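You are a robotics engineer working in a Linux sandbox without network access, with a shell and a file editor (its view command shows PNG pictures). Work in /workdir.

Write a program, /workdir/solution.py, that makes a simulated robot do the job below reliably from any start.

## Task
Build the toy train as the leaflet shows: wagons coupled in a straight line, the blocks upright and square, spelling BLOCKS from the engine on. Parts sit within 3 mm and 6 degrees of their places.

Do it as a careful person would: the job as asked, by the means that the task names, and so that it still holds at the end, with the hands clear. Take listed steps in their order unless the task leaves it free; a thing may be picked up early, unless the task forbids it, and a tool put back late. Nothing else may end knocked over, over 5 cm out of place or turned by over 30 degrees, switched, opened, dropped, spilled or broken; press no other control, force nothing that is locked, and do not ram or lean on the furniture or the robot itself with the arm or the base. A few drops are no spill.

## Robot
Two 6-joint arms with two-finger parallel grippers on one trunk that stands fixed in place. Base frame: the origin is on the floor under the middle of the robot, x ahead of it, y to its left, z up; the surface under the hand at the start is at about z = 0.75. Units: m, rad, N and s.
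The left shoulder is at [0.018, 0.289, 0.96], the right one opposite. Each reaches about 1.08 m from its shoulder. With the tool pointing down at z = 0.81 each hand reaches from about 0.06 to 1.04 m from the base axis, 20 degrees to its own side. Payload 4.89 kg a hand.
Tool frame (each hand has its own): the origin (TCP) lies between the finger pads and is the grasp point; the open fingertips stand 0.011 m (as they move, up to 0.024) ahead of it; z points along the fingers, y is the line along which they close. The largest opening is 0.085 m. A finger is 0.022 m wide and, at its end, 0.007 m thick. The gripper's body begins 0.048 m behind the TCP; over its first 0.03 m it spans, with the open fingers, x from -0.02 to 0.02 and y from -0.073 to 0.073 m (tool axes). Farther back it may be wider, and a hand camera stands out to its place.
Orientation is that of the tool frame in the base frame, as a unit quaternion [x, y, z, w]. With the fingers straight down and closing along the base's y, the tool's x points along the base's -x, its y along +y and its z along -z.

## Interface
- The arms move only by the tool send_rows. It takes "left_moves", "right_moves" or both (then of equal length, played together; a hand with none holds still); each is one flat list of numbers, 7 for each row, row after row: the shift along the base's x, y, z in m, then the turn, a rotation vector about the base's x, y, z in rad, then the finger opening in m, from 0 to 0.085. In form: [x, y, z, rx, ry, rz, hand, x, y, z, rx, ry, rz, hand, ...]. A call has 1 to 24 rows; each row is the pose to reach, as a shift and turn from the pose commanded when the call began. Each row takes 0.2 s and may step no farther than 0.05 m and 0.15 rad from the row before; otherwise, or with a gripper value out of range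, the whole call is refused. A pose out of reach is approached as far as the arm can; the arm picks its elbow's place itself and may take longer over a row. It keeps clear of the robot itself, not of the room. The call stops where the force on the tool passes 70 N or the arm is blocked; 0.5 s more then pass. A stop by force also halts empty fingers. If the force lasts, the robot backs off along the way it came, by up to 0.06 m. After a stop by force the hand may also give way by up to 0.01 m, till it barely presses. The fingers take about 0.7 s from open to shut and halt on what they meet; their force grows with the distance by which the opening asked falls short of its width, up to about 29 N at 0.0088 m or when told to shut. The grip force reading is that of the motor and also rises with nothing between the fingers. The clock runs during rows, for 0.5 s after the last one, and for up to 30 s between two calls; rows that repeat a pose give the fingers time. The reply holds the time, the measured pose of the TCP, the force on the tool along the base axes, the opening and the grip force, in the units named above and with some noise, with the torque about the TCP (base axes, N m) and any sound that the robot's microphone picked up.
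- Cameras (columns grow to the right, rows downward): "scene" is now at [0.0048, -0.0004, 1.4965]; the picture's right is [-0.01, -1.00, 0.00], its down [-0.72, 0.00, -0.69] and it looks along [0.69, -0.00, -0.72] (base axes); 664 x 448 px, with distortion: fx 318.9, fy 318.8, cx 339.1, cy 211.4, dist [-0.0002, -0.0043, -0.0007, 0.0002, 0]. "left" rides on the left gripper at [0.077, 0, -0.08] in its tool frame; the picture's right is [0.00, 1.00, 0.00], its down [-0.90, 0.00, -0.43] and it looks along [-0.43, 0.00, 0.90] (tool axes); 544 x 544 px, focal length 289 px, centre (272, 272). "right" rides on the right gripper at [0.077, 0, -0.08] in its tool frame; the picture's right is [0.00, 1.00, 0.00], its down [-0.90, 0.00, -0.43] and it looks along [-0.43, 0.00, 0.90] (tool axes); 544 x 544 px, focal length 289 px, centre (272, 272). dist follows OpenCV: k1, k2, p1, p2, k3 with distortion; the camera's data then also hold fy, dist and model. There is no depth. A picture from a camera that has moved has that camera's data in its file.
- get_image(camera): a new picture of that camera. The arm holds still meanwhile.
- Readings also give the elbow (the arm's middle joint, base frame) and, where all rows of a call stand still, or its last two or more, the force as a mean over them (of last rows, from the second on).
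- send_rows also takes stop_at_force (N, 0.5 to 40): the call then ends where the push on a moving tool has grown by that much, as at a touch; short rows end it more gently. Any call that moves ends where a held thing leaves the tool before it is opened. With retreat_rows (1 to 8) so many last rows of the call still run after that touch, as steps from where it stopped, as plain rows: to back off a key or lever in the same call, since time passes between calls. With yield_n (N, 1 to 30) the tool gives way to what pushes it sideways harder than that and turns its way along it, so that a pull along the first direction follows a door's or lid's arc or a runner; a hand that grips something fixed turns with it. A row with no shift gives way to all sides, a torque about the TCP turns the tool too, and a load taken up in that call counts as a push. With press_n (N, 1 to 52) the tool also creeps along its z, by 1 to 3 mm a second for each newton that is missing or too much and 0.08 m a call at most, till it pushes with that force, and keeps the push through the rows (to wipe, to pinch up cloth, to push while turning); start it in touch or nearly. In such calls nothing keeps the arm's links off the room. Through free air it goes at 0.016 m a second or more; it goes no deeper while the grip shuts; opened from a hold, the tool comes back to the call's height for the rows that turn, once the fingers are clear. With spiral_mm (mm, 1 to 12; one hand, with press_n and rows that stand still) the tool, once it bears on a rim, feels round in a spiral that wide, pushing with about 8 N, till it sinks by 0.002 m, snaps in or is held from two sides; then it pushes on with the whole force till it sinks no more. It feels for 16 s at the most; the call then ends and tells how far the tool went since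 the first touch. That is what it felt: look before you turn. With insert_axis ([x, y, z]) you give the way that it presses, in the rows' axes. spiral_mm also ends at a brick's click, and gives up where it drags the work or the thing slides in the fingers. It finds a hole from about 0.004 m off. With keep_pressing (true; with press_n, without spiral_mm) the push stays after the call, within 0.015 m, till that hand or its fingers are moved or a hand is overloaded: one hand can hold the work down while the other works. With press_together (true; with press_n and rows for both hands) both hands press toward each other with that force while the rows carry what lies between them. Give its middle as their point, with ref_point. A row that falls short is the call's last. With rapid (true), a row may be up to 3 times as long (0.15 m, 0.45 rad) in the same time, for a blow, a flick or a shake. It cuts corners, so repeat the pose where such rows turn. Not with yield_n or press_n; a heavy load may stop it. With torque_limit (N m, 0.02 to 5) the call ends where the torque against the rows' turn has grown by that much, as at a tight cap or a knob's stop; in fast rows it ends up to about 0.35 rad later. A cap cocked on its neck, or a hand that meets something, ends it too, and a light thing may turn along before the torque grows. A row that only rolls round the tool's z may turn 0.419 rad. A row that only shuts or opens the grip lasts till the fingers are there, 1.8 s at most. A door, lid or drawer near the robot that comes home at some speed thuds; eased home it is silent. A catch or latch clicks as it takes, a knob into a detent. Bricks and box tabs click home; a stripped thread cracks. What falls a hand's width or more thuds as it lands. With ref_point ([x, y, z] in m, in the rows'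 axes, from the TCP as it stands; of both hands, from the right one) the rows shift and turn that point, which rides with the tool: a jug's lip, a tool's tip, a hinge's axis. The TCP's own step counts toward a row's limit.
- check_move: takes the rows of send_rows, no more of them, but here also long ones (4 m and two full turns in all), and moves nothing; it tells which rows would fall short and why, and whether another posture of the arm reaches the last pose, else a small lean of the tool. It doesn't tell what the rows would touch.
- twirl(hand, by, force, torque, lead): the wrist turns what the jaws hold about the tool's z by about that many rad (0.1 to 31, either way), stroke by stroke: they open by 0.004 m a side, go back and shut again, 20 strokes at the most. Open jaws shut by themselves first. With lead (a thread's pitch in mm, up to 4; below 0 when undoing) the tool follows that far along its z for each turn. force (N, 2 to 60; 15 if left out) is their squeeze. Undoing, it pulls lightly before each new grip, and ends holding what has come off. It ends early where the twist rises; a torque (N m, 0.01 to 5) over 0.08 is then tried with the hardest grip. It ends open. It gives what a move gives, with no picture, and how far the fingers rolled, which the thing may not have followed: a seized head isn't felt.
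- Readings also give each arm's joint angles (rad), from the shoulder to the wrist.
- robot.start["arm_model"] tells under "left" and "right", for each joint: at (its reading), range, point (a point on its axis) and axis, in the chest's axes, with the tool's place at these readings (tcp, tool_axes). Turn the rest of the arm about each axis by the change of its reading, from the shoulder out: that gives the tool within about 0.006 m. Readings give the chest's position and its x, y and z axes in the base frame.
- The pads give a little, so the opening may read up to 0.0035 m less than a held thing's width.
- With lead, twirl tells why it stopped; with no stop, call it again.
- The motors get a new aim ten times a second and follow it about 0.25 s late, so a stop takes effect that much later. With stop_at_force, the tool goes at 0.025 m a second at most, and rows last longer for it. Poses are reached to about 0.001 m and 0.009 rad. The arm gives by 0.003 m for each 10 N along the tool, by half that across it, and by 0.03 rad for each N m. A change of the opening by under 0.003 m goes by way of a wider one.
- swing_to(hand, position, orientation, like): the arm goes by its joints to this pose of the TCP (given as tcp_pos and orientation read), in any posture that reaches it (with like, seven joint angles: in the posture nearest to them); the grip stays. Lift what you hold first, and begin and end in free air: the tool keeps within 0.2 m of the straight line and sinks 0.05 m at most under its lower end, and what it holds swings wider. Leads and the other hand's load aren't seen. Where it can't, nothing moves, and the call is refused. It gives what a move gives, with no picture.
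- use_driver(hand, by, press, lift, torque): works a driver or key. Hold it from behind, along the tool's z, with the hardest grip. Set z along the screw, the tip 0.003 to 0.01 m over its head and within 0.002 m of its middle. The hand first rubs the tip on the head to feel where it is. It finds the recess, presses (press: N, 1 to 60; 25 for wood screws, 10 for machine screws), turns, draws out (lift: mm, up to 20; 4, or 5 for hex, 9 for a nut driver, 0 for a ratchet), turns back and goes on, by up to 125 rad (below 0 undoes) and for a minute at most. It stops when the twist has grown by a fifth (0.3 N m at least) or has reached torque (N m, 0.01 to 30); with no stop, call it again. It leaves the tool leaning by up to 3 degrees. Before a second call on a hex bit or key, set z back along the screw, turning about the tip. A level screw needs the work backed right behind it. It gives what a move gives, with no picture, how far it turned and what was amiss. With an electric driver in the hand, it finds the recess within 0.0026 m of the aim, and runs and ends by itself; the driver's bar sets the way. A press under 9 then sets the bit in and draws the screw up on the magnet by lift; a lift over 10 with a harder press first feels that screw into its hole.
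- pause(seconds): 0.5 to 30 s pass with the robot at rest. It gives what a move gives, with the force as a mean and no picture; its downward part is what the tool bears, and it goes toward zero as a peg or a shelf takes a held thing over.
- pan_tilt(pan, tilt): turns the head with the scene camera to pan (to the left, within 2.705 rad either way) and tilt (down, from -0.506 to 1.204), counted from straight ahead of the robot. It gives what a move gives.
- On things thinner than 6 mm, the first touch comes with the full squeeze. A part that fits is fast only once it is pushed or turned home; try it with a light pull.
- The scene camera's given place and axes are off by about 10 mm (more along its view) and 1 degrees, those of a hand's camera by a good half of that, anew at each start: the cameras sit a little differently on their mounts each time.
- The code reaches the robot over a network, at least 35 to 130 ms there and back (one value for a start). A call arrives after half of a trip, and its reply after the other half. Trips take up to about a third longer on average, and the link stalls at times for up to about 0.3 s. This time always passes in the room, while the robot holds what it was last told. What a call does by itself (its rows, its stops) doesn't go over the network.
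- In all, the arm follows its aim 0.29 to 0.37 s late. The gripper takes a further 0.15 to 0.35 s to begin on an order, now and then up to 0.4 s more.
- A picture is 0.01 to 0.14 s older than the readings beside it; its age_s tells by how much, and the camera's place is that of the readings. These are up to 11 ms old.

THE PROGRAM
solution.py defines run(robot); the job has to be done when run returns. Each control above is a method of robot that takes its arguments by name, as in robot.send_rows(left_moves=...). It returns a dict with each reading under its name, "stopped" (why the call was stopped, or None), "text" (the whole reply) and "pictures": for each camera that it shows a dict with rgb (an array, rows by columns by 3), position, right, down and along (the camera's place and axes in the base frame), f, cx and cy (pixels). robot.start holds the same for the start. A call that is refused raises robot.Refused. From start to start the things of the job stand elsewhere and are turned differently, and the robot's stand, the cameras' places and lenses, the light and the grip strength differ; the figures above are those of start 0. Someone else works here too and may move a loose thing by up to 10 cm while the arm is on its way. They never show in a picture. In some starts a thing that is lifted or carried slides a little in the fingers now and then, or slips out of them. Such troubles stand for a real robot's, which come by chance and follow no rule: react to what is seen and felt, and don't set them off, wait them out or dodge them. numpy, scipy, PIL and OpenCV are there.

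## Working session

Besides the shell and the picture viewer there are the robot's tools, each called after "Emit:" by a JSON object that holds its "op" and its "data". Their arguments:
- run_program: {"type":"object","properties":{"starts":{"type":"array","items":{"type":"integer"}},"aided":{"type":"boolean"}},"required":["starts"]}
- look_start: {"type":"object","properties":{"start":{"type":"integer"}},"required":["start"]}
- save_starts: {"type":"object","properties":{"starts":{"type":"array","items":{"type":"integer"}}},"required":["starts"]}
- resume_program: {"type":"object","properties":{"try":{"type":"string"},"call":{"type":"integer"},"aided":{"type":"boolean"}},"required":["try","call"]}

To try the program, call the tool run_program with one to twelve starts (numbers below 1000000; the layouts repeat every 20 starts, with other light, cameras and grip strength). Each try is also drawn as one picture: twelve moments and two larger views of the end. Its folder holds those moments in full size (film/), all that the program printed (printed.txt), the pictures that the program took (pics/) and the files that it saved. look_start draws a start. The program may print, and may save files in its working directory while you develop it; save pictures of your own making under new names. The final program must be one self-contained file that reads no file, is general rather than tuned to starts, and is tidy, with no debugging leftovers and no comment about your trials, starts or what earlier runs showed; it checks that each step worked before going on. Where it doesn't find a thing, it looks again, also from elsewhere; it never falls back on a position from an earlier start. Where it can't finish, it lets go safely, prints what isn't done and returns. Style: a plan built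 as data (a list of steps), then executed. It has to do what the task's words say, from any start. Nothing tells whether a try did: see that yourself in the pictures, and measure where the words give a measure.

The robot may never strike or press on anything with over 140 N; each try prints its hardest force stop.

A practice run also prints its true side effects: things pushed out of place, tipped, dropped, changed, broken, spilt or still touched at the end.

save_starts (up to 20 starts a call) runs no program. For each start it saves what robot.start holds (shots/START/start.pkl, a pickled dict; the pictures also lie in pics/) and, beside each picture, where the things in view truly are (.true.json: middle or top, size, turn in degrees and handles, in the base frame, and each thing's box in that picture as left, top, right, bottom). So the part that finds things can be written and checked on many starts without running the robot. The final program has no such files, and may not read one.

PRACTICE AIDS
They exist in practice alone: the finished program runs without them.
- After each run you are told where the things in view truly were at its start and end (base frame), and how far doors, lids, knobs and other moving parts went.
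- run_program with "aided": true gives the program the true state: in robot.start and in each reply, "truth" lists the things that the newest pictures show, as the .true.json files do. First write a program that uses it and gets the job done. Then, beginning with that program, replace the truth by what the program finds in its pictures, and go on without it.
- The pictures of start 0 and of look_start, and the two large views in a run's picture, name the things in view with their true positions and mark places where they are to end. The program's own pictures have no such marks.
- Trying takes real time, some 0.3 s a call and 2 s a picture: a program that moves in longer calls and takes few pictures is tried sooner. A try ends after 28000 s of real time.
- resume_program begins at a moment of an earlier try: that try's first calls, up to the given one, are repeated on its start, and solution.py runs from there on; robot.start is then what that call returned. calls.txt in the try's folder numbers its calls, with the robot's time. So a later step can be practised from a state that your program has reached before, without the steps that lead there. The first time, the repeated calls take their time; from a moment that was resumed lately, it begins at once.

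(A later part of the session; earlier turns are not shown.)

```bash
cd /workdir && wc -l src/*.py && cat src/a_geometry.py
```

```text
  263 src/a_geometry.py
  468 src/b_vision.py
  145 src/c_arm.py
  266 src/d_scene.py
  268 src/e_planner.py
  453 src/f_builder.py
 1863 total
"""Build the toy train of the leaflet on the work board.

The hand cameras are calibrated on the board, the parts are found by fitting their shapes to
the pictures, and then the steps of PLAN are carried out and checked one by one.
Poses are 4 x 4 matrices in the base frame and in metres; shapes are written in millimetres.
"""
import itertools
from collections import Counter
from dataclasses import dataclass
from functools import lru_cache

import cv2
import numpy as np
from scipy.linalg import block_diag
from scipy.spatial import ConvexHull
from scipy.spatial.transform import Rotation

MM = 1e-3
DEG = np.pi / 180
UP = np.array([0.0, 0.0, 1.0])


# ---------------------------------------------------------------- poses

def turn(rotvec):
    return cv2.Rodrigues(np.asarray(rotvec, float))[0]


def rotvec_of(R):
    return Rotation.from_matrix(R).as_rotvec()


def pose(p=(0, 0, 0), R=np.eye(3)):
    T = np.eye(4)
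    T[:3, :3], T[:3, 3] = R, p
    return T


def level(x, y, z, yaw=0.0):
    return pose((x, y, z), turn((0, 0, yaw)))


def inverse(T):
    return np.linalg.inv(T)


def apply(T, points):
    return np.asarray(points) @ T[:3, :3].T + T[:3, 3]


def shifted(T, shift):
    return pose(T[:3, 3] + shift, T[:3, :3])


def turned_about(T, point, R):
    return pose(point + R @ (T[:3, 3] - point), R @ T[:3, :3])


def unit(v):
    return v / np.maximum(np.linalg.norm(v, axis=-1, keepdims=True), 1e-12)


def angle_between(a, b):
    return float(np.arccos(np.clip(np.dot(a, b), -1, 1)))


def swing(a, b):
    """The shortest rotation vector that takes direction a to direction b."""
    return unit(np.cross(a, b)) * angle_between(a, b)


def yaw_of(T):
    return float(np.arctan2(T[1, 0], T[0, 0]))


def wrapped(angle, period=2 * np.pi):
    return (angle + period / 2) % period - period / 2


def grid(*axes):
    return np.stack(np.meshgrid(*axes, indexing="ij"), -1).reshape(-1, len(axes))


# ---------------------------------------------------------------- shapes

SIGNS = grid(*[(-1.0, 1.0)] * 3)
OCTANT = unit(np.array([(a, b, 4.0 - a - b) for a in range(5) for b in range(5 - a)]))


class Solid:
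    """A convex piece of one paint: fine vertices for outlines, a few planes for rays and gaps."""

    def __init__(self, fine, coarse, paint):
        self.vertices, self.paint = fine * MM, paint
        self.planes = np.unique(ConvexHull(coarse * MM).equations.round(6), axis=0)
        self.centre = (self.vertices.min(0) + self.vertices.max(0)) / 2
        self.radius = np.linalg.norm(coarse * MM - self.centre, axis=1).max()

    def distance(self, points):
        return (points @ self.planes[:, :3].T + self.planes[:, 3]).max(1)


def box(centre, size, rounding, paint):
    half = np.array(size) / 2
    fine = (SIGNS[:, None] * (half - rounding + rounding * OCTANT)).reshape(-1, 3)
    coarse = SIGNS * (half - 0.1 * rounding)
    if rounding > 3:
        coarse = (SIGNS[:, None] * (half - 0.6 * rounding * (1 - np.eye(3)))).reshape(-1, 3)
    return Solid(fine + centre, coarse + centre, paint)


def rod(centre, profile, paint, axis=2):
    """A body of revolution from its (radius, height) profile."""
    def rings(count):
        a = np.arange(count) * 2 * np.pi / count
        points = np.vstack([np.c_[r * np.cos(a), r * np.sin(a), 0 * a + h] for r, h in profile])
        return np.roll(points, axis - 2, axis=1) + centre
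    return Solid(rings(32), rings(12), paint)


def hole(x, z, side=1):
    return rod((x, 0, z), [(5.4, -0.5 * side), (5.4, 0.05 * side)], "hole")


def bore(x, height):
    return [hole(x, height), hole(x, 0, -1)]


def peg(x, foot, top, radius=5.0):
    return rod((x, 0, 0), [(radius, foot), (radius, top - 2), (radius - 1.6, top)], "wood")


def running_gear(paint):
    tyre = [(15.2, -4.5), (17, -2.7), (17, 2.7), (15.2, 4.5)]
    wheels = [rod((x, y, 17), tyre, paint, axis=1) for x in (-46, 46) for y in (-30, 30)]
    return [box((0, 0, 20), (140, 50, 16), 2, "wood"), *wheels,
            box((81, 0, 15), (26, 18, 6), 0.5, "wood"), peg(85, 18, 36, 4.0)]


LYING = turn((np.pi / 2, 0, 0))
ON_END = turn((0, np.pi / 2, 0))
INVERTED = turn((np.pi, 0, 0))


@dataclass(eq=False)
class Shape:
    """A kind of part. Its origin is the middle of its underside; x points to the train's tail."""
    solids: list
    size: tuple                 # of the body that the fingers take, mm
    middle: float               # height of that body's middle, mm
    reach_in: float             # how far the fingertips go past the middle, mm
    symmetry: int               # equal turns about z; 0 for a round part
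    rests: tuple = ()           # the ways it can lie, other than upright
    two_sided: bool = False     # top and bottom are alike
    marking: str = ""           # key of MARKINGS for the picture on its four sides

    def __post_init__(self):
        self.vertices = np.vstack([s.vertices for s in self.solids])
        self.centre = np.array([0, 0, self.middle * MM])
        self.radius = np.linalg.norm(self.vertices - self.centre, axis=1).max()
        self.height = self.vertices[:, 2].max()
        self.is_vehicle = self.symmetry == 1
        samples = grid(*[np.linspace(a, b, int((b - a) / 0.006) + 2)
                         for a, b in zip(self.vertices.min(0), self.vertices.max(0))])
        depth = np.min([s.distance(samples) for s in self.solids], axis=0)
        self.skin = samples[np.abs(depth + 0.002) < 0.0035]

    def twins(self, T):
        """The poses in which the part looks and serves the same as in T."""
        count = self.symmetry or 12
        spins = [T @ level(0, 0, 0, 2 * np.pi * k / count) for k in range(count)]
        flipped = turned_about(np.eye(4), self.centre, INVERTED)
        return spins + [P @ flipped for P in spins if self.two_sided]

    def nearest_twin(self, T, model):
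        if self.symmetry == 0:
            spin = T[:3, :3].T @ model[:3, :3]
            return T @ level(0, 0, 0, np.arctan2(spin[1, 0] - spin[0, 1], spin[0, 0] + spin[1, 1]))
        return max(self.twins(T), key=lambda P: np.sum(P[:3, :3] * model[:3, :3]))


def block(paint, letter):
    return Shape([box((0, 0, 18), (36, 36, 36), 2, paint), *bore(0, 36)], (36, 36, 36), 18, 8, 4,
                 two_sided=letter == "O", marking=letter)


WAGON = Shape([*running_gear("black"), peg(-47, 28, 56), peg(0, 28, 56), peg(47, 28, 56),
               rod((-88, 0, 0), [(12, 20), (12, 28)], "black"),
               box((-74, 0, 24), (8, 14, 8), 0.3, "black")], (140, 50, 16), 20, 9, 1)
SHAPES = {
    "chassis": Shape([*running_gear("red"), peg(-48, 28, 80), peg(-14, 28, 73), peg(40, 28, 84)],
                     (140, 50, 16), 20, 7, 1),
    "wagon 1": WAGON,
    "wagon 2": WAGON,
    "block B": block("pink", "B"),
    "block L": block("orange", "L"),
    "block O": block("yellow", "O"),
    "block C": block("green", "C"),
    "block K": block("blue", "K"),
    "block S": block("purple", "S"),
    "cab": Shape([box((0, 0, 23), (42, 42, 46), 2.3, "red"), *bore(0, 46),
                  box((0, 0, 30.6), (42.3, 27, 19.5), 0.1, "window"),
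                  box((0, 0, 30.6), (27, 42.3, 19.5), 0.1, "window")], (42, 42, 46), 23, 9, 4,
                 (LYING,), marking="window"),
    "boiler": Shape([box((0, 0, 17), (69.6, 38, 34), 6, "black"), *bore(-17, 34), *bore(17, 34)],
                    (70, 38, 34), 17, 7, 2, (LYING, ON_END), two_sided=True),
    "roof": Shape([box((0, 0, 8), (52, 52, 16), 4, "white"), *bore(0, 16)], (52, 52, 16), 8, 5, 4,
                  (LYING,), two_sided=True),
    "funnel": Shape([rod((0, 0, 0), [(11, 0), (11, 26)], "grey"),
                     rod((0, 0, 0), [(11, 24.8), (14, 30), (14, 32)], "grey"), *bore(0, 32)],
                    (28, 28, 32), 16, 7, 0, (turn((84 * DEG, 0, 0)), INVERTED)),
    "dome": Shape([rod((0, 0, 0), [(11.5, 0), (12, 0.5), (12, 13.6), (11.1, 16.8), (8.5, 19.5),
                                   (4.6, 21.4), (1.5, 21.9)], "yellow"), hole(0, 0, -1)],
                  (24, 24, 22), 11, 8, 0, (LYING, INVERTED)),
}
BOARD = Shape([box((0, 0, -0.2), (376, 856, 0.4), 0.01, "board")], (400, 880, 9), 0, 0, 2)
BOARD_HALF = np.array(BOARD.size[:2]) * MM / 2
BOARD_THICKNESS = BOARD.size[2] * MM
PIN = np.array([85, 0, 36]) * MM
RING = np.array([-88, 0, 20]) * MM


# ---------------------------------------------------------------- the hand

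CAMERA = pose((0.077, 0, -0.08), turn((0, -25.5 * DEG, 0)) @ turn(np.pi / 2 * UP))
MAX_OPENING = 0.085


def fingertip(opening):
    """How far the fingertips stand ahead of the TCP."""
    return np.sqrt(0.0572 ** 2 - (opening / 2 - 0.0049) ** 2) - 0.0321


def bar(a, b, thickness, width):
    """A finger link between two (y, z) joints of the tool frame."""
    rim = np.array([(np.cos(t), np.sin(t)) for t in np.arange(8) * np.pi / 4]) * thickness / 2
    side = np.vstack([np.add(a, rim), np.add(b, rim)])
    points = np.vstack([np.c_[np.full(len(side), x), side] for x in (-width / 2, width / 2)])
    return Solid(points, points, "hand")


@lru_cache(maxsize=None)
def gripper(opening_mm):
    """The solids of the hand in the tool frame, and points spread over their faces."""
    half, tip = opening_mm / 2, fingertip(opening_mm * MM) / MM
    lean = np.arcsin((half - 4.9) / 57.2) + 60 * DEG
    solids = [box((0, 0, -62), (40, 30, 26), 0.1, "hand"),
              rod((0, 0, 0), [(38, -150), (38, -84), (24, -64)], "hand"),
              box((-43, 0, -103), (26, 36, 42), 0.1, "hand")]
    for s in (-1, 1):
        inner, outer = (s * (half + 7.8), tip - 44.8), (s * (half + 25.7), tip - 51.3)
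        knuckle = (s * (30.6 + 32.1 * np.sin(lean)), -83.4 + 32.1 * np.cos(lean))
        solids += [box((0, s * (half + 3.7), tip - 19), (22, 7.4, 38), 0.1, "hand"),
                   bar((s * (half + 8), tip - 11), (s * (half + 9), tip - 42), 10, 15),
                   bar(inner, outer, 13, 17), bar((s * 12.7, -76.9), inner, 13, 39),
                   bar(knuckle, outer, 13, 28), bar((s * 30.6, -83.4), knuckle, 16, 28)]
    points = []
    for solid in solids + [box((80, 0, -94), (44, 36, 44), 0.1, "hand")]:
        low, high = solid.vertices.min(0), solid.vertices.max(0)
        step = 0.0055 if high[2] > 0 else 0.01
        samples = grid(*[np.linspace(a, b, int((b - a) / step) + 2) for a, b in zip(low, high)])
        points.append(samples[np.abs(solid.distance(samples) + 0.001) < 0.002])
    return solids, np.vstack(points)
```

```bash
cd /workdir && cat src/b_vision.py
```

```text
# ---------------------------------------------------------------- pictures

# Colours relative to the board's, as (log R/G, log B/G, log brightness):
# share of the picture, mean, then the covariance's Cholesky factor row by row.
COLOURS = [
    ("board", 0.6, (0.005, -0.020, -0.34), (0.029, -0.003, 0.028, -0.039, 0.024, 0.149)),
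    ("board", 5.4, (0.000, 0.001, -0.05), (0.021, -0.003, 0.025, -0.002, 0.009, 0.118)),
    ("table", 0.8, (0.343, -0.419, -0.05), (0.022, -0.008, 0.034, 0.028, 0.037, 0.147)),
    ("table", 4.2, (0.329, -0.366, 0.14), (0.026, -0.020, 0.036, -0.029, 0.022, 0.114)),
    ("wood", 0.8, (0.311, -0.467, -0.11), (0.033, -0.037, 0.047, -0.048, 0.007, 0.183)),
    ("wood", 2.2, (0.280, -0.437, 0.29), (0.036, -0.018, 0.034, -0.043, 0.020, 0.120)),
    ("neutral", 1.0, (0.127, -0.172, 0.54), (0.022, -0.006, 0.030, -0.011, 0.022, 0.189)),
    ("neutral", 2.0, (0.113, -0.140, -0.47), (0.037, -0.032, 0.039, 0.064, -0.103, 0.362)),
    ("red", 1.0, (0.869, -0.234, -0.23), (0.090, -0.018, 0.049, -0.074, -0.074, 0.248)),
    ("pink", 1.0, (0.498, -0.004, 0.23), (0.058, 0.003, 0.039, -0.025, -0.073, 0.239)),
    ("orange", 1.0, (0.554, -0.671, -0.09), (0.058, -0.067, 0.080, -0.138, -0.115, 0.222)),
    ("yellow", 1.0, (0.265, -0.920, 0.12), (0.043, -0.088, 0.103, -0.122, 0.018, 0.179)),
    ("green", 1.0, (-0.326, -0.537, -0.14), (0.065, 0.032, 0.045, 0.129, -0.105, 0.202)),
    ("blue", 1.0, (-0.296, 0.185, -0.09), (0.072, -0.027, 0.033, 0.037, 0.029, 0.263)),
    ("purple", 1.0, (0.347, 0.289, 0.01), (0.035, 0.030, 0.038, 0.010, -0.037, 0.246)),
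    ("yellow", 1.0, (0.324, -1.004, -0.28), (0.036, -0.074, 0.098, 0.067, -0.022, 0.292)),
]
VIVID = ("red", "pink", "orange", "yellow", "green", "blue", "purple")
# What stands on the four sides of a part: height of its middle, width and height in mm,
# and its rows from the top as bit patterns.
MARKINGS = {
    "B": (18, 12.5, 25, "FC FE FF E7 E7 EF FE FE FF E7 E7 E7 E7 FE FE 00"),
    "L": (18, 12.5, 25, "70 70 70 70 70 70 70 70 70 70 70 70 70 7E 7E 3C"),
    "O": (18, 12.5, 25, "7E FF E7 E7 E7 E7 E7 E7 E7 E7 E7 E7 E7 E7 FF 7E"),
    "C": (18, 12.5, 25, "3C 7E 7F FF E7 E7 E6 E0 E0 E7 E7 E7 E7 7E 7E 00"),
    "K": (18, 12.5, 25, "EF EF EE FE FE FE FC FC FC FE FE EE EE EE E7 E7"),
    "S": (18, 12.5, 25, "3C 7E FE EE EE F0 78 7C 1E 0E EF E7 EE 7E 7E 18"),
    "window": (30.6, 26.5, 19, "FF FF FF FF FF FF"),
}
SEEN = 0.45         # a fit that scores this much is taken for the part
SURE = 0.7          # with this much no better one is looked for
GONE = 0.2          # with less, even a part that was on a peg is no longer there


def colour_features(image, reference):
    logs = np.log(image + 10) - np.log(reference + 10).astype(np.float32)
    return np.stack([logs[..., 0] - logs[..., 1], logs[..., 2] - logs[..., 1], logs.mean(-1)], -1)


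def paint_evidence(features):
    """For each paint, how likely each pixel shows it (0 to 255)."""
    likely = {}
    for paint, share, mean, factor in COLOURS:
        root = np.zeros((3, 3), np.float32)
        root[np.tril_indices(3)] = factor
        whitened = (features - np.float32(mean)) @ np.linalg.inv(root).T
        spread = np.einsum("...i,...i", whitened, whitened)
        density = share / root.diagonal().prod() * (1 + spread / 7) ** -5
        likely[paint] = likely.get(paint, 0) + density
    total = sum(likely.values()) + 1e-20
    neutral, light = likely.pop("neutral"), features[..., 2]
    likely["white"] = neutral * np.clip(light / 0.3, 0, 1)
    likely["black"] = neutral * np.clip((0.3 - light) / 0.4, 0, 1)
    likely["grey"] = neutral * np.clip(np.minimum(light + 1.4, 0.9 - light) / 0.4, 0, 1)
    return {paint: (255 * value / total).astype(np.uint8) for paint, value in likely.items()}


def sample(image, uv):
    """Image values at pixel places of any array shape."""
    flat = np.clip(uv.reshape(-1, 2), -9, 9999).astype(np.float32)
    count = len(flat)
    flat = np.pad(flat, ((0, 1024 - count % 1024), (0, 0))).reshape(-1, 1024, 2)
    values = cv2.remap(image, flat, None, cv2.INTER_LINEAR, borderMode=cv2.BORDER_REPLICATE)
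    return values.reshape(-1, *image.shape[2:])[:count].reshape(uv.shape[:-1] + image.shape[2:])


class View:
    """One picture with its camera; for a hand's camera also the hand that shows in it."""

    def __init__(self, picture, hand=None, opening=MAX_OPENING, mount=np.eye(4)):
        self.hand = hand
        self.image = picture["rgb"].astype(np.float32)
        self.focal = picture["f"]
        self.centre = np.array([picture["cx"], picture["cy"]]) - 0.5
        u, _, v = np.linalg.svd(np.c_[picture["right"], picture["down"], picture["along"]])
        self.given = pose(picture["position"], u @ v)
        self.pose = self.given @ mount
        self.tool = self.given @ inverse(CAMERA)
        self.fingers = gripper(round(opening / MM))[0] if hand else []
        self.paints, self.clear = {}, None
        self.mask_hand()

    @property
    def eye(self):
        return self.pose[:3, 3]

    def local(self, points):
        return (points - self.eye) @ self.pose[:3, :3]

    def project(self, points):
        local = self.local(points)
        return local[..., :2] / np.maximum(local[..., 2:], 1e-3) * self.focal + self.centre

    def rays(self, uv):
        return np.c_[(uv - self.centre) / self.focal, np.ones(len(uv))] @ self.pose[:3, :3].T

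    def mask_hand(self, cargo=()):
        """Mark the pixels that the hand, and the solids that it holds, leave free."""
        self.clear = np.zeros(self.image.shape[:2], np.uint8)
        self.clear[4:-4, 4:-4] = 1
        for solid, T in [(finger, self.tool) for finger in self.fingers] + list(cargo):
            points = apply(T, solid.vertices)
            points = points[self.local(points)[:, 2] > 0.005]
            if len(points) > 2:
                hull = cv2.convexHull(self.project(points).round().astype(np.int32))
                cv2.fillConvexPoly(self.clear, hull, 0)
                cv2.polylines(self.clear, [hull], True, 0, 5)

    def board_colour(self, board):
        """The colour of the well-lit board in this picture; None if too little of it shows."""
        points = apply(board, grid(np.linspace(-0.17, 0.17, 60), np.linspace(-0.41, 0.41, 140), [0]))
        uv = self.project(points)
        pixels = sample(self.image, uv[sample(self.clear, uv) > 0])
        logs = np.log(pixels + 10)
        pixels = pixels[(np.abs(logs[:, 2] - logs[:, 0] - 0.3) < 0.25)
                        & (np.abs(logs[:, 1] - logs[:, 0] - 0.15) < 0.15)]
        if len(pixels) < 80:
            return None
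        return np.median(pixels[pixels.sum(1) >= np.median(pixels.sum(1))], axis=0)

    def classify(self, reference):
        smooth = cv2.GaussianBlur(self.image, (0, 0), 0.7)
        self.paints = paint_evidence(colour_features(smooth, reference))

    def evidence(self, paint, uv):
        return sample(self.paints[paint], uv) / 255


# ---------------------------------------------------------------- fitting shapes to pictures

def placed(shape, T):
    return [(solid, T) for solid in shape.solids]


def cast(origin, directions, solids):
    """For each ray, the index of the first solid that it meets (or -1) and how far that is."""
    depth, first = np.full(len(directions), np.inf), np.full(len(directions), -1)
    units = unit(directions)
    for index, (solid, T) in enumerate(solids):
        offset = apply(T, solid.centre) - origin
        near = np.flatnonzero(offset @ offset - (units @ offset) ** 2 < solid.radius ** 2)
        if len(near) == 0:
            continue
        normals = solid.planes[:, :3] @ T[:3, :3].T
        slope = directions[near] @ normals.T + 1e-12
        t = -(normals @ (origin - T[:3, 3]) + solid.planes[:, 3]) / slope
        enter, leave = np.where(slope < 0, t, 0).max(1), np.where(slope > 0, t, np.inf).min(1)
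        hit = (enter < leave) & (enter < depth[near])
        depth[near[hit]], first[near[hit]] = enter[hit], index
    return first, depth


def silhouette(view, solid, T, spacing):
    """Points of a solid (own frame) along its outline in the picture, with outward normals."""
    world = apply(T, solid.vertices)
    depth = view.local(world)[:, 2]
    if depth.min() < 0.02:
        return np.zeros((0, 3)), np.zeros((0, 2))
    uv = view.project(world)
    hull = cv2.convexHull(uv.astype(np.float32), returnPoints=False)[:, 0]
    a, b = hull, np.roll(hull, -1)
    sides = uv[b] - uv[a]
    lengths = np.linalg.norm(sides, axis=1) + 1e-9
    ends = np.cumsum(lengths)
    count = int(np.clip(ends[-1] / spacing, 10, 200))
    along = (np.arange(count) + 0.5) * ends[-1] / count
    k = np.searchsorted(ends, along)
    t = 1 - (ends[k] - along) / lengths[k]
    t = (t * depth[a[k]] / (t * depth[a[k]] + (1 - t) * depth[b[k]]))[:, None]
    points = solid.vertices[a[k]] * (1 - t) + solid.vertices[b[k]] * t
    return points, np.c_[sides[k, 1], -sides[k, 0]] / lengths[k, None]


def board_outline(view, T):
    """Like silhouette, for the edge of the board's blue field, which may pass behind the camera."""
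    corners = np.array([(1, 1, 0), (-1, 1, 0), (-1, -1, 0), (1, -1, 0)]) * BOARD.vertices.max(0)
    sides = np.roll(corners, -1, axis=0) - corners
    points = np.vstack([c + np.linspace(0.02, 0.98, 70)[:, None] * s for c, s in zip(corners, sides)])
    ahead = points + np.repeat(unit(sides), 70, axis=0) * MM
    step = unit(view.project(apply(T, ahead)) - view.project(apply(T, points)))
    front = view.local(apply(T, points))[:, 2] > 0.05
    return points[front], np.c_[-step[:, 1], step[:, 0]][front]


def contour(view, shape, T, others):
    """The edges of a part that should show: points (own frame), picture normals and paints."""
    if shape is BOARD:
        pieces = [board_outline(view, T)]
    else:
        pieces = [silhouette(view, solid, T, 3) for solid in shape.solids]
    owner = np.concatenate([np.full(len(p), i) for i, (p, _) in enumerate(pieces)])
    points, normals = (np.vstack(x) for x in zip(*pieces))
    world = apply(T, points)
    uv = view.project(world)
    solids = placed(shape, T) + others
    paints = np.array([solid.paint for solid, _ in solids] + [""])
    inner, _ = cast(view.eye, view.rays(uv - 1.5 * normals), solids)
    outer, depth = cast(view.eye, view.rays(uv + 2.5 * normals), solids)
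    behind = depth > view.local(world)[:, 2] - MM
    rim = (paints[owner] == "hole") & (outer >= 0) & (outer < len(shape.solids))
    keep = (inner == owner) & (paints[outer] != paints[owner]) & (behind | rim)
    keep &= (sample(view.clear, uv + normals) > 0) & (paints[owner] != "window")
    return points[keep], normals[keep], paints[owner[keep]]


def find_edges(view, uv, normals, paints, reach):
    """How far along each normal the picture's edge lies (pixels), and how far to trust it."""
    t = np.arange(-reach - 3, reach + 3.01, 0.5)
    lines = uv[:, None] + t[:, None] * normals[:, None]
    across = np.c_[-normals[:, 1], normals[:, 0]][:, None]
    colours = sum(sample(view.image, lines + k * across) for k in (-1, 0, 1)) / 3
    inside = -np.log(colours.mean(2) + 10) * 2
    for paint in set(paints) - {"hole"}:
        inside[paints == paint] = view.evidence(paint, lines[paints == paint])
    inside = cv2.blur(inside, (5, 1))
    drop = np.clip(inside[:, :-8] - inside[:, 8:], 0, 1)[:, 1:-1]
    change = (colours[:, 2:] - colours[:, :-2])[:, 4:-4]
    strength = np.linalg.norm(change - 0.4 * change.mean(2, keepdims=True), axis=2)
    t = t[5:-5]
    merit = np.sqrt(strength) * (0.1 + drop) * np.exp(-0.5 * (t / (reach + 1)) ** 2)
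    peak = (strength[:, 1:-1] >= strength[:, :-2]) & (strength[:, 1:-1] >= strength[:, 2:])
    k, row = 1 + np.argmax(merit[:, 1:-1] * peak, axis=1), np.arange(len(uv))
    a, b, c = strength[row, k - 1], strength[row, k], strength[row, k + 1]
    offset = t[k] + np.clip(0.25 * (a - c) / np.minimum(a - 2 * b + c, -1e-6), -0.5, 0.5)
    return offset, peak[row, k - 1] * np.minimum(b / 8, 1) * np.minimum(0.25 + 2 * drop[row, k], 1)


def edge_terms(view, shape, T, others, reach):
    """Edge errors and weights, with their slopes for a twist of the part and of the camera."""
    points, normals, paints = contour(view, shape, T, others)
    if len(points) < 4:
        return np.zeros(0), np.zeros(0), np.zeros((0, 6)), np.zeros((0, 6))
    world = apply(T, points)
    local = view.local(world)
    error, trust = find_edges(view, view.project(world), normals, paints, reach)
    weight = trust / (1 + (error / (0.55 * reach)) ** 2) ** 2
    slope = np.c_[normals, -(normals * local[:, :2]).sum(1) / local[:, 2]] * view.focal / local[:, 2:]
    in_base = slope @ view.pose[:3, :3].T
    of_part = np.c_[in_base * MM, np.cross(world - apply(T, shape.centre), in_base) * DEG]
    of_camera = -np.c_[slope * MM, np.cross(local, slope) * DEG]
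    return error, weight, of_part, of_camera


def twisted(shape, T, twist):
    """The pose after a shift (mm) and a turn about the part's middle (degrees), in base axes."""
    T = turned_about(T, apply(T, shape.centre), turn(twist[3:] * DEG))
    return shifted(T, twist[:3] * MM)


def twist_between(shape, A, B):
    return np.r_[(apply(B, shape.centre) - apply(A, shape.centre)) / MM,
                 rotvec_of(B[:3, :3] @ A[:3, :3].T) / DEG]


def stiffness(spreads, axes=np.eye(3)):
    """The prior of a pose from its six spreads (mm, degrees) along the given axes."""
    both = np.kron(np.eye(2), axes)
    return both @ np.diag(1 / np.square(spreads, dtype=float)) @ both.T


LOOSE = stiffness((20, 20, 10, 8, 8, 30))
STANDING = stiffness((20, 20, 0.03, 0.02, 0.02, 30))
LEANING = stiffness((10, 10, 1, 1.5, 1.5, 10))
STILL = stiffness((0.5, 0.5, 0.03, 0.02, 0.02, 0.7))


def fit(shape, T, views, others, prior, reaches=(6, 5, 3, 2, 1.5, 1.5), anchor=None):
    """Move a pose until the shape's edges lie on those of the pictures."""
    anchor = T if anchor is None else anchor
    for reach in reaches:
        normal, pull = prior.copy(), prior @ twist_between(shape, T, anchor)
        for view in views:
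            error, weight, slopes, _ = edge_terms(view, shape, T, others, reach)
            normal += slopes.T @ (slopes * weight[:, None])
            pull += slopes.T @ (weight * error)
        T = twisted(shape, T, np.linalg.solve(normal, pull))
    return T


def judge(shape, T, views, others):
    """How well a pose explains the pictures (0 to 1); None if hardly any of the part is in view."""
    on_edge, painted, spilt = [], [], 0
    solids = placed(shape, T) + others
    for view in views:
        points, normals, paints = contour(view, shape, T, others)
        if len(points) < 12:
            continue
        world = apply(T, points)
        error, trust = find_edges(view, view.project(world), normals, paints, 3)
        slack = 0.7 + 0.25 * MM * view.focal / view.local(world)[:, 2]
        on_edge += list(np.minimum(2 * trust, 1) * np.exp(-0.5 * (error / slack) ** 2))
        if shape.solids[0].paint in VIVID:
            beyond = (view.project(world) + 4 * normals)[paints != "hole"]
            unknown = cast(view.eye, view.rays(beyond), solids)[0] < 0
            spilt += np.sum(unknown & (view.evidence(shape.solids[0].paint, beyond) > 0.6))
        uv = view.project(apply(T, shape.skin))
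        uv = uv[sample(view.clear, uv) > 0]
        first, _ = cast(view.eye, view.rays(uv), solids)
        for index, solid in enumerate(shape.solids):
            if solid.paint in view.paints and np.any(first == index):
                painted += list(view.evidence(solid.paint, uv[first == index]))
    if len(on_edge) < 25 or not painted:
        return None
    return float(np.mean(on_edge) * min(1.0, np.mean(painted) / 0.65) * max(0.0, 1 - 2 * spilt / len(on_edge)))


def best_twist(shape, T, views, others, twists):
    """Of many small changes of a pose, the one whose outline best encloses the part's paint."""
    middle = apply(T, shape.centre)
    spins = Rotation.from_rotvec(twists[:, 3:] * DEG).as_matrix().transpose(0, 2, 1)
    score = -1e-4 * np.linalg.norm(twists, axis=1)
    for view in views:
        points, normals, paints = contour(view, shape, T, others)
        keep = np.flatnonzero(paints != "hole")
        keep = keep[::len(keep) // 80 + 1]
        uv = view.project((apply(T, points[keep]) - middle) @ spins + (middle + twists[:, :3] * MM)[:, None])
        for paint in set(paints[keep]):
            at, out = uv[:, paints[keep] == paint], 3 * normals[keep][paints[keep] == paint]
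            score += (view.evidence(paint, at - out) - view.evidence(paint, at + out)).sum(1) / (len(keep) + 5)
    return score.max(), twisted(shape, T, twists[np.argmax(score)])


def marking_match(shape, T, views, others):
    """How well the holes and the letters or windows of a cube-like part agree with a pose."""
    height, width, tall, rows = MARKINGS[shape.marking]
    picture = np.pad(np.float32(np.unpackbits(np.uint8(list(bytes.fromhex(rows)))[:, None], axis=1)), 1)
    half = np.array(shape.size) / 2
    a, b = grid(*[np.linspace(-0.78, 0.78, 25)] * 2).T
    at = np.c_[a * half[1] / width + 0.5, 0.5 - (half[2] * (1 + b) - height) / tall]
    sign = sample(picture, at * (np.array(picture.shape[::-1]) - 2) + 0.5)
    opening = -1.0 * (np.hypot(a, b) * half[0] < 5.4)
    faces = [(turn((0, 0, k * np.pi / 2)), np.c_[0 * a + 1, a, b], sign) for k in range(4)]
    faces += [(R, np.c_[a, b, 0 * a + 1], opening) for R in (np.eye(3), INVERTED)]
    total = weights = 1e-9
    for view, (R, points, pattern) in itertools.product(views, faces):
        world = apply(T, (points * half) @ R.T * MM + shape.centre)
        sight = view.eye - world.mean(0)
        facing = unit(world.mean(0) - apply(T, shape.centre)) @ unit(sight)
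        if facing < 0.25:
            continue
        uv = view.project(world)
        shown = (sample(view.clear, uv) > 0) & (cast(view.eye, view.rays(uv), others)[1]
                                                > view.local(world)[:, 2])
        if shown.mean() > 0.7:
            value = np.log(sample(view.image, uv[shown]).min(1) + 20)
            value, expected = value - value.mean(), pattern[shown] - pattern[shown].mean()
            weight = facing / (sight @ sight)
            total += weight * unit(value) @ unit(expected)
            weights += weight
    return total / weights


def which_way_up(shape, T, views, others):
    """Turn a fitted cube so that its markings agree with the pictures."""
    turns = [np.eye(3), INVERTED, LYING, LYING.T, ON_END, ON_END.T]
    poses = [T @ turned_about(np.eye(4), shape.centre, R) for R in turns]
    return max(poses, key=lambda P: marking_match(shape, P, views, others) + 0.01 * P[2, 2])


# ---------------------------------------------------------------- searching

class Overhead:
    """Several pictures merged into maps from above, each sharp at one height."""
    CELL = 2.5 * MM

    def __init__(self, views, frame, low, high):
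        self.views, self.frame, self.low = views, frame, np.array(low)
        axes = [np.arange(a, b, self.CELL) for a, b in zip(low, high)]
        self.size = tuple(len(a) for a in axes)
        self.cells = grid(*axes, [0.0])
        self.levels = {}

    def evidence(self, paint, height):
        if height not in self.levels:
            places = [v.project(apply(self.frame, self.cells + height * UP)) for v in self.views]
            self.levels[height] = [(np.float32(uv), sample(v.clear, uv))
                                   for v, uv in zip(self.views, places)]
        total = count = 0
        for view, (uv, shown) in zip(self.views, self.levels[height]):
            total, count = total + shown * view.evidence(paint, uv), count + shown
        return np.float32(total / (count + 0.3)).reshape(self.size)

    def place(self, index):
        return np.r_[self.low + np.array(np.unravel_index(index, self.size)) * self.CELL, 0]


def resting(shape, R):
    """The pose of a shape that lies on the plane z = 0, turned by R, its middle over the origin."""
    middle = R @ shape.centre
    return pose((-middle[0], -middle[1], -(shape.vertices @ R[2]).min()), R)


def footprints(shape, T):
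    """Correlation kernels of a resting shape seen from above, one for each of its paints."""
    cells = int(shape.radius / Overhead.CELL) + 5
    line = np.arange(-cells, cells + 1) * Overhead.CELL
    solids = [(solid, T) for solid in shape.solids if solid.paint != "hole"]
    first, _ = cast(50 * UP, grid(line, line, [-50.0]), solids)
    seen = np.array([solid.paint for solid, _ in solids] + [""])[first].reshape(len(line), -1)
    kernels = {}
    for paint in set(seen.ravel()) - {"", "window"}:
        inside = np.float32(seen == paint)
        halo = cv2.dilate(inside, cv2.getStructuringElement(cv2.MORPH_ELLIPSE, (9, 9))) - inside
        kernels[paint] = inside / inside.sum() - 0.7 * halo / halo.sum()
    return kernels


def guesses(shape, overhead, taken, floor=0.0):
    """Likely poses of a shape that rests at the given height, the likeliest first."""
    found = []
    for R in (np.eye(3), *shape.rests):
        upright = abs(R[2, 2]) > 0.9
        span = (360 / shape.symmetry if shape.symmetry else 1) if upright else 360
        if not upright and shape.symmetry > 1:
            span = 180
        rest = resting(shape, R)
        top = min(0.75 * apply(rest, shape.vertices)[:, 2].max(), 0.026)
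        height = round((floor + top) / 0.012) * 0.012
        maps = {}
        for yaw in np.arange(0, span, 10 if shape.is_vehicle else 22.5) * DEG:
            T = level(0, 0, floor, yaw) @ rest
            kernels = footprints(shape, T)
            for paint in kernels.keys() - maps.keys():
                maps[paint] = overhead.evidence(paint, height) ** 2 * ~taken
            score = np.mean([cv2.filter2D(maps[p], -1, k) for p, k in kernels.items()], axis=0)
            score[taken] = -1
            for _ in range(2 if span > 1 else 5):
                best = int(np.argmax(score))
                found.append((score.flat[best] + 0.05 * (R[2, 2] > 0.9),
                              overhead.frame @ shifted(T, overhead.place(best))))
                cv2.circle(score, [int(i) for i in np.unravel_index(best, score.shape)[::-1]], 14, -1, -1)
    return [T for score, T in sorted(found, key=lambda item: -item[0]) if score > 0.08]


def nearest_views(views, point, count):
    """The closest pictures that show a point."""
    shown = [v for v in views if sample(v.clear, v.project(point + 0.015 * SIGNS)).mean() > 0.7]
    return sorted(shown, key=lambda v: np.linalg.norm(v.eye - point))[:count]


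def locate_board(views, height):
    """A first pose of the board: a bluish field of its size with wood all round it."""
    cell = 0.006
    xs, ys = np.arange(0, 1.4, cell), np.arange(-1, 1, cell)
    points = grid(xs, ys, [height])
    blue = np.zeros(len(points))
    for view in views:
        uv = view.project(points)
        logs = np.log(sample(view.image, uv) + 10)
        blue += np.clip((logs[:, 2] - logs[:, 0] + 0.1) / 0.25, -1, 1) * sample(view.clear, uv)
    blue = np.float32(np.clip(blue, -1, 1)).reshape(len(xs), -1)
    line, best = np.arange(-90, 91) * cell, (-1, None)
    for yaw in np.arange(-30, 31, 1.5) * DEG:
        local = np.abs(grid(line, line, [0]) @ turn((0, 0, yaw)))[:, :2] - BOARD.vertices.max(0)[:2]
        outside = local.max(1).reshape(len(line), -1)
        field, frame = outside < 0, (outside > 0) & (outside < 0.03)
        score = cv2.filter2D(blue, -1, field / field.sum() - frame / frame.sum())
        i, j = np.unravel_index(np.argmax(score), score.shape)
        if score[i, j] > best[0]:
            best = (score[i, j], level(xs[i], ys[j], height, yaw))
    return best[1] if best[0] > 0.7 else None
```

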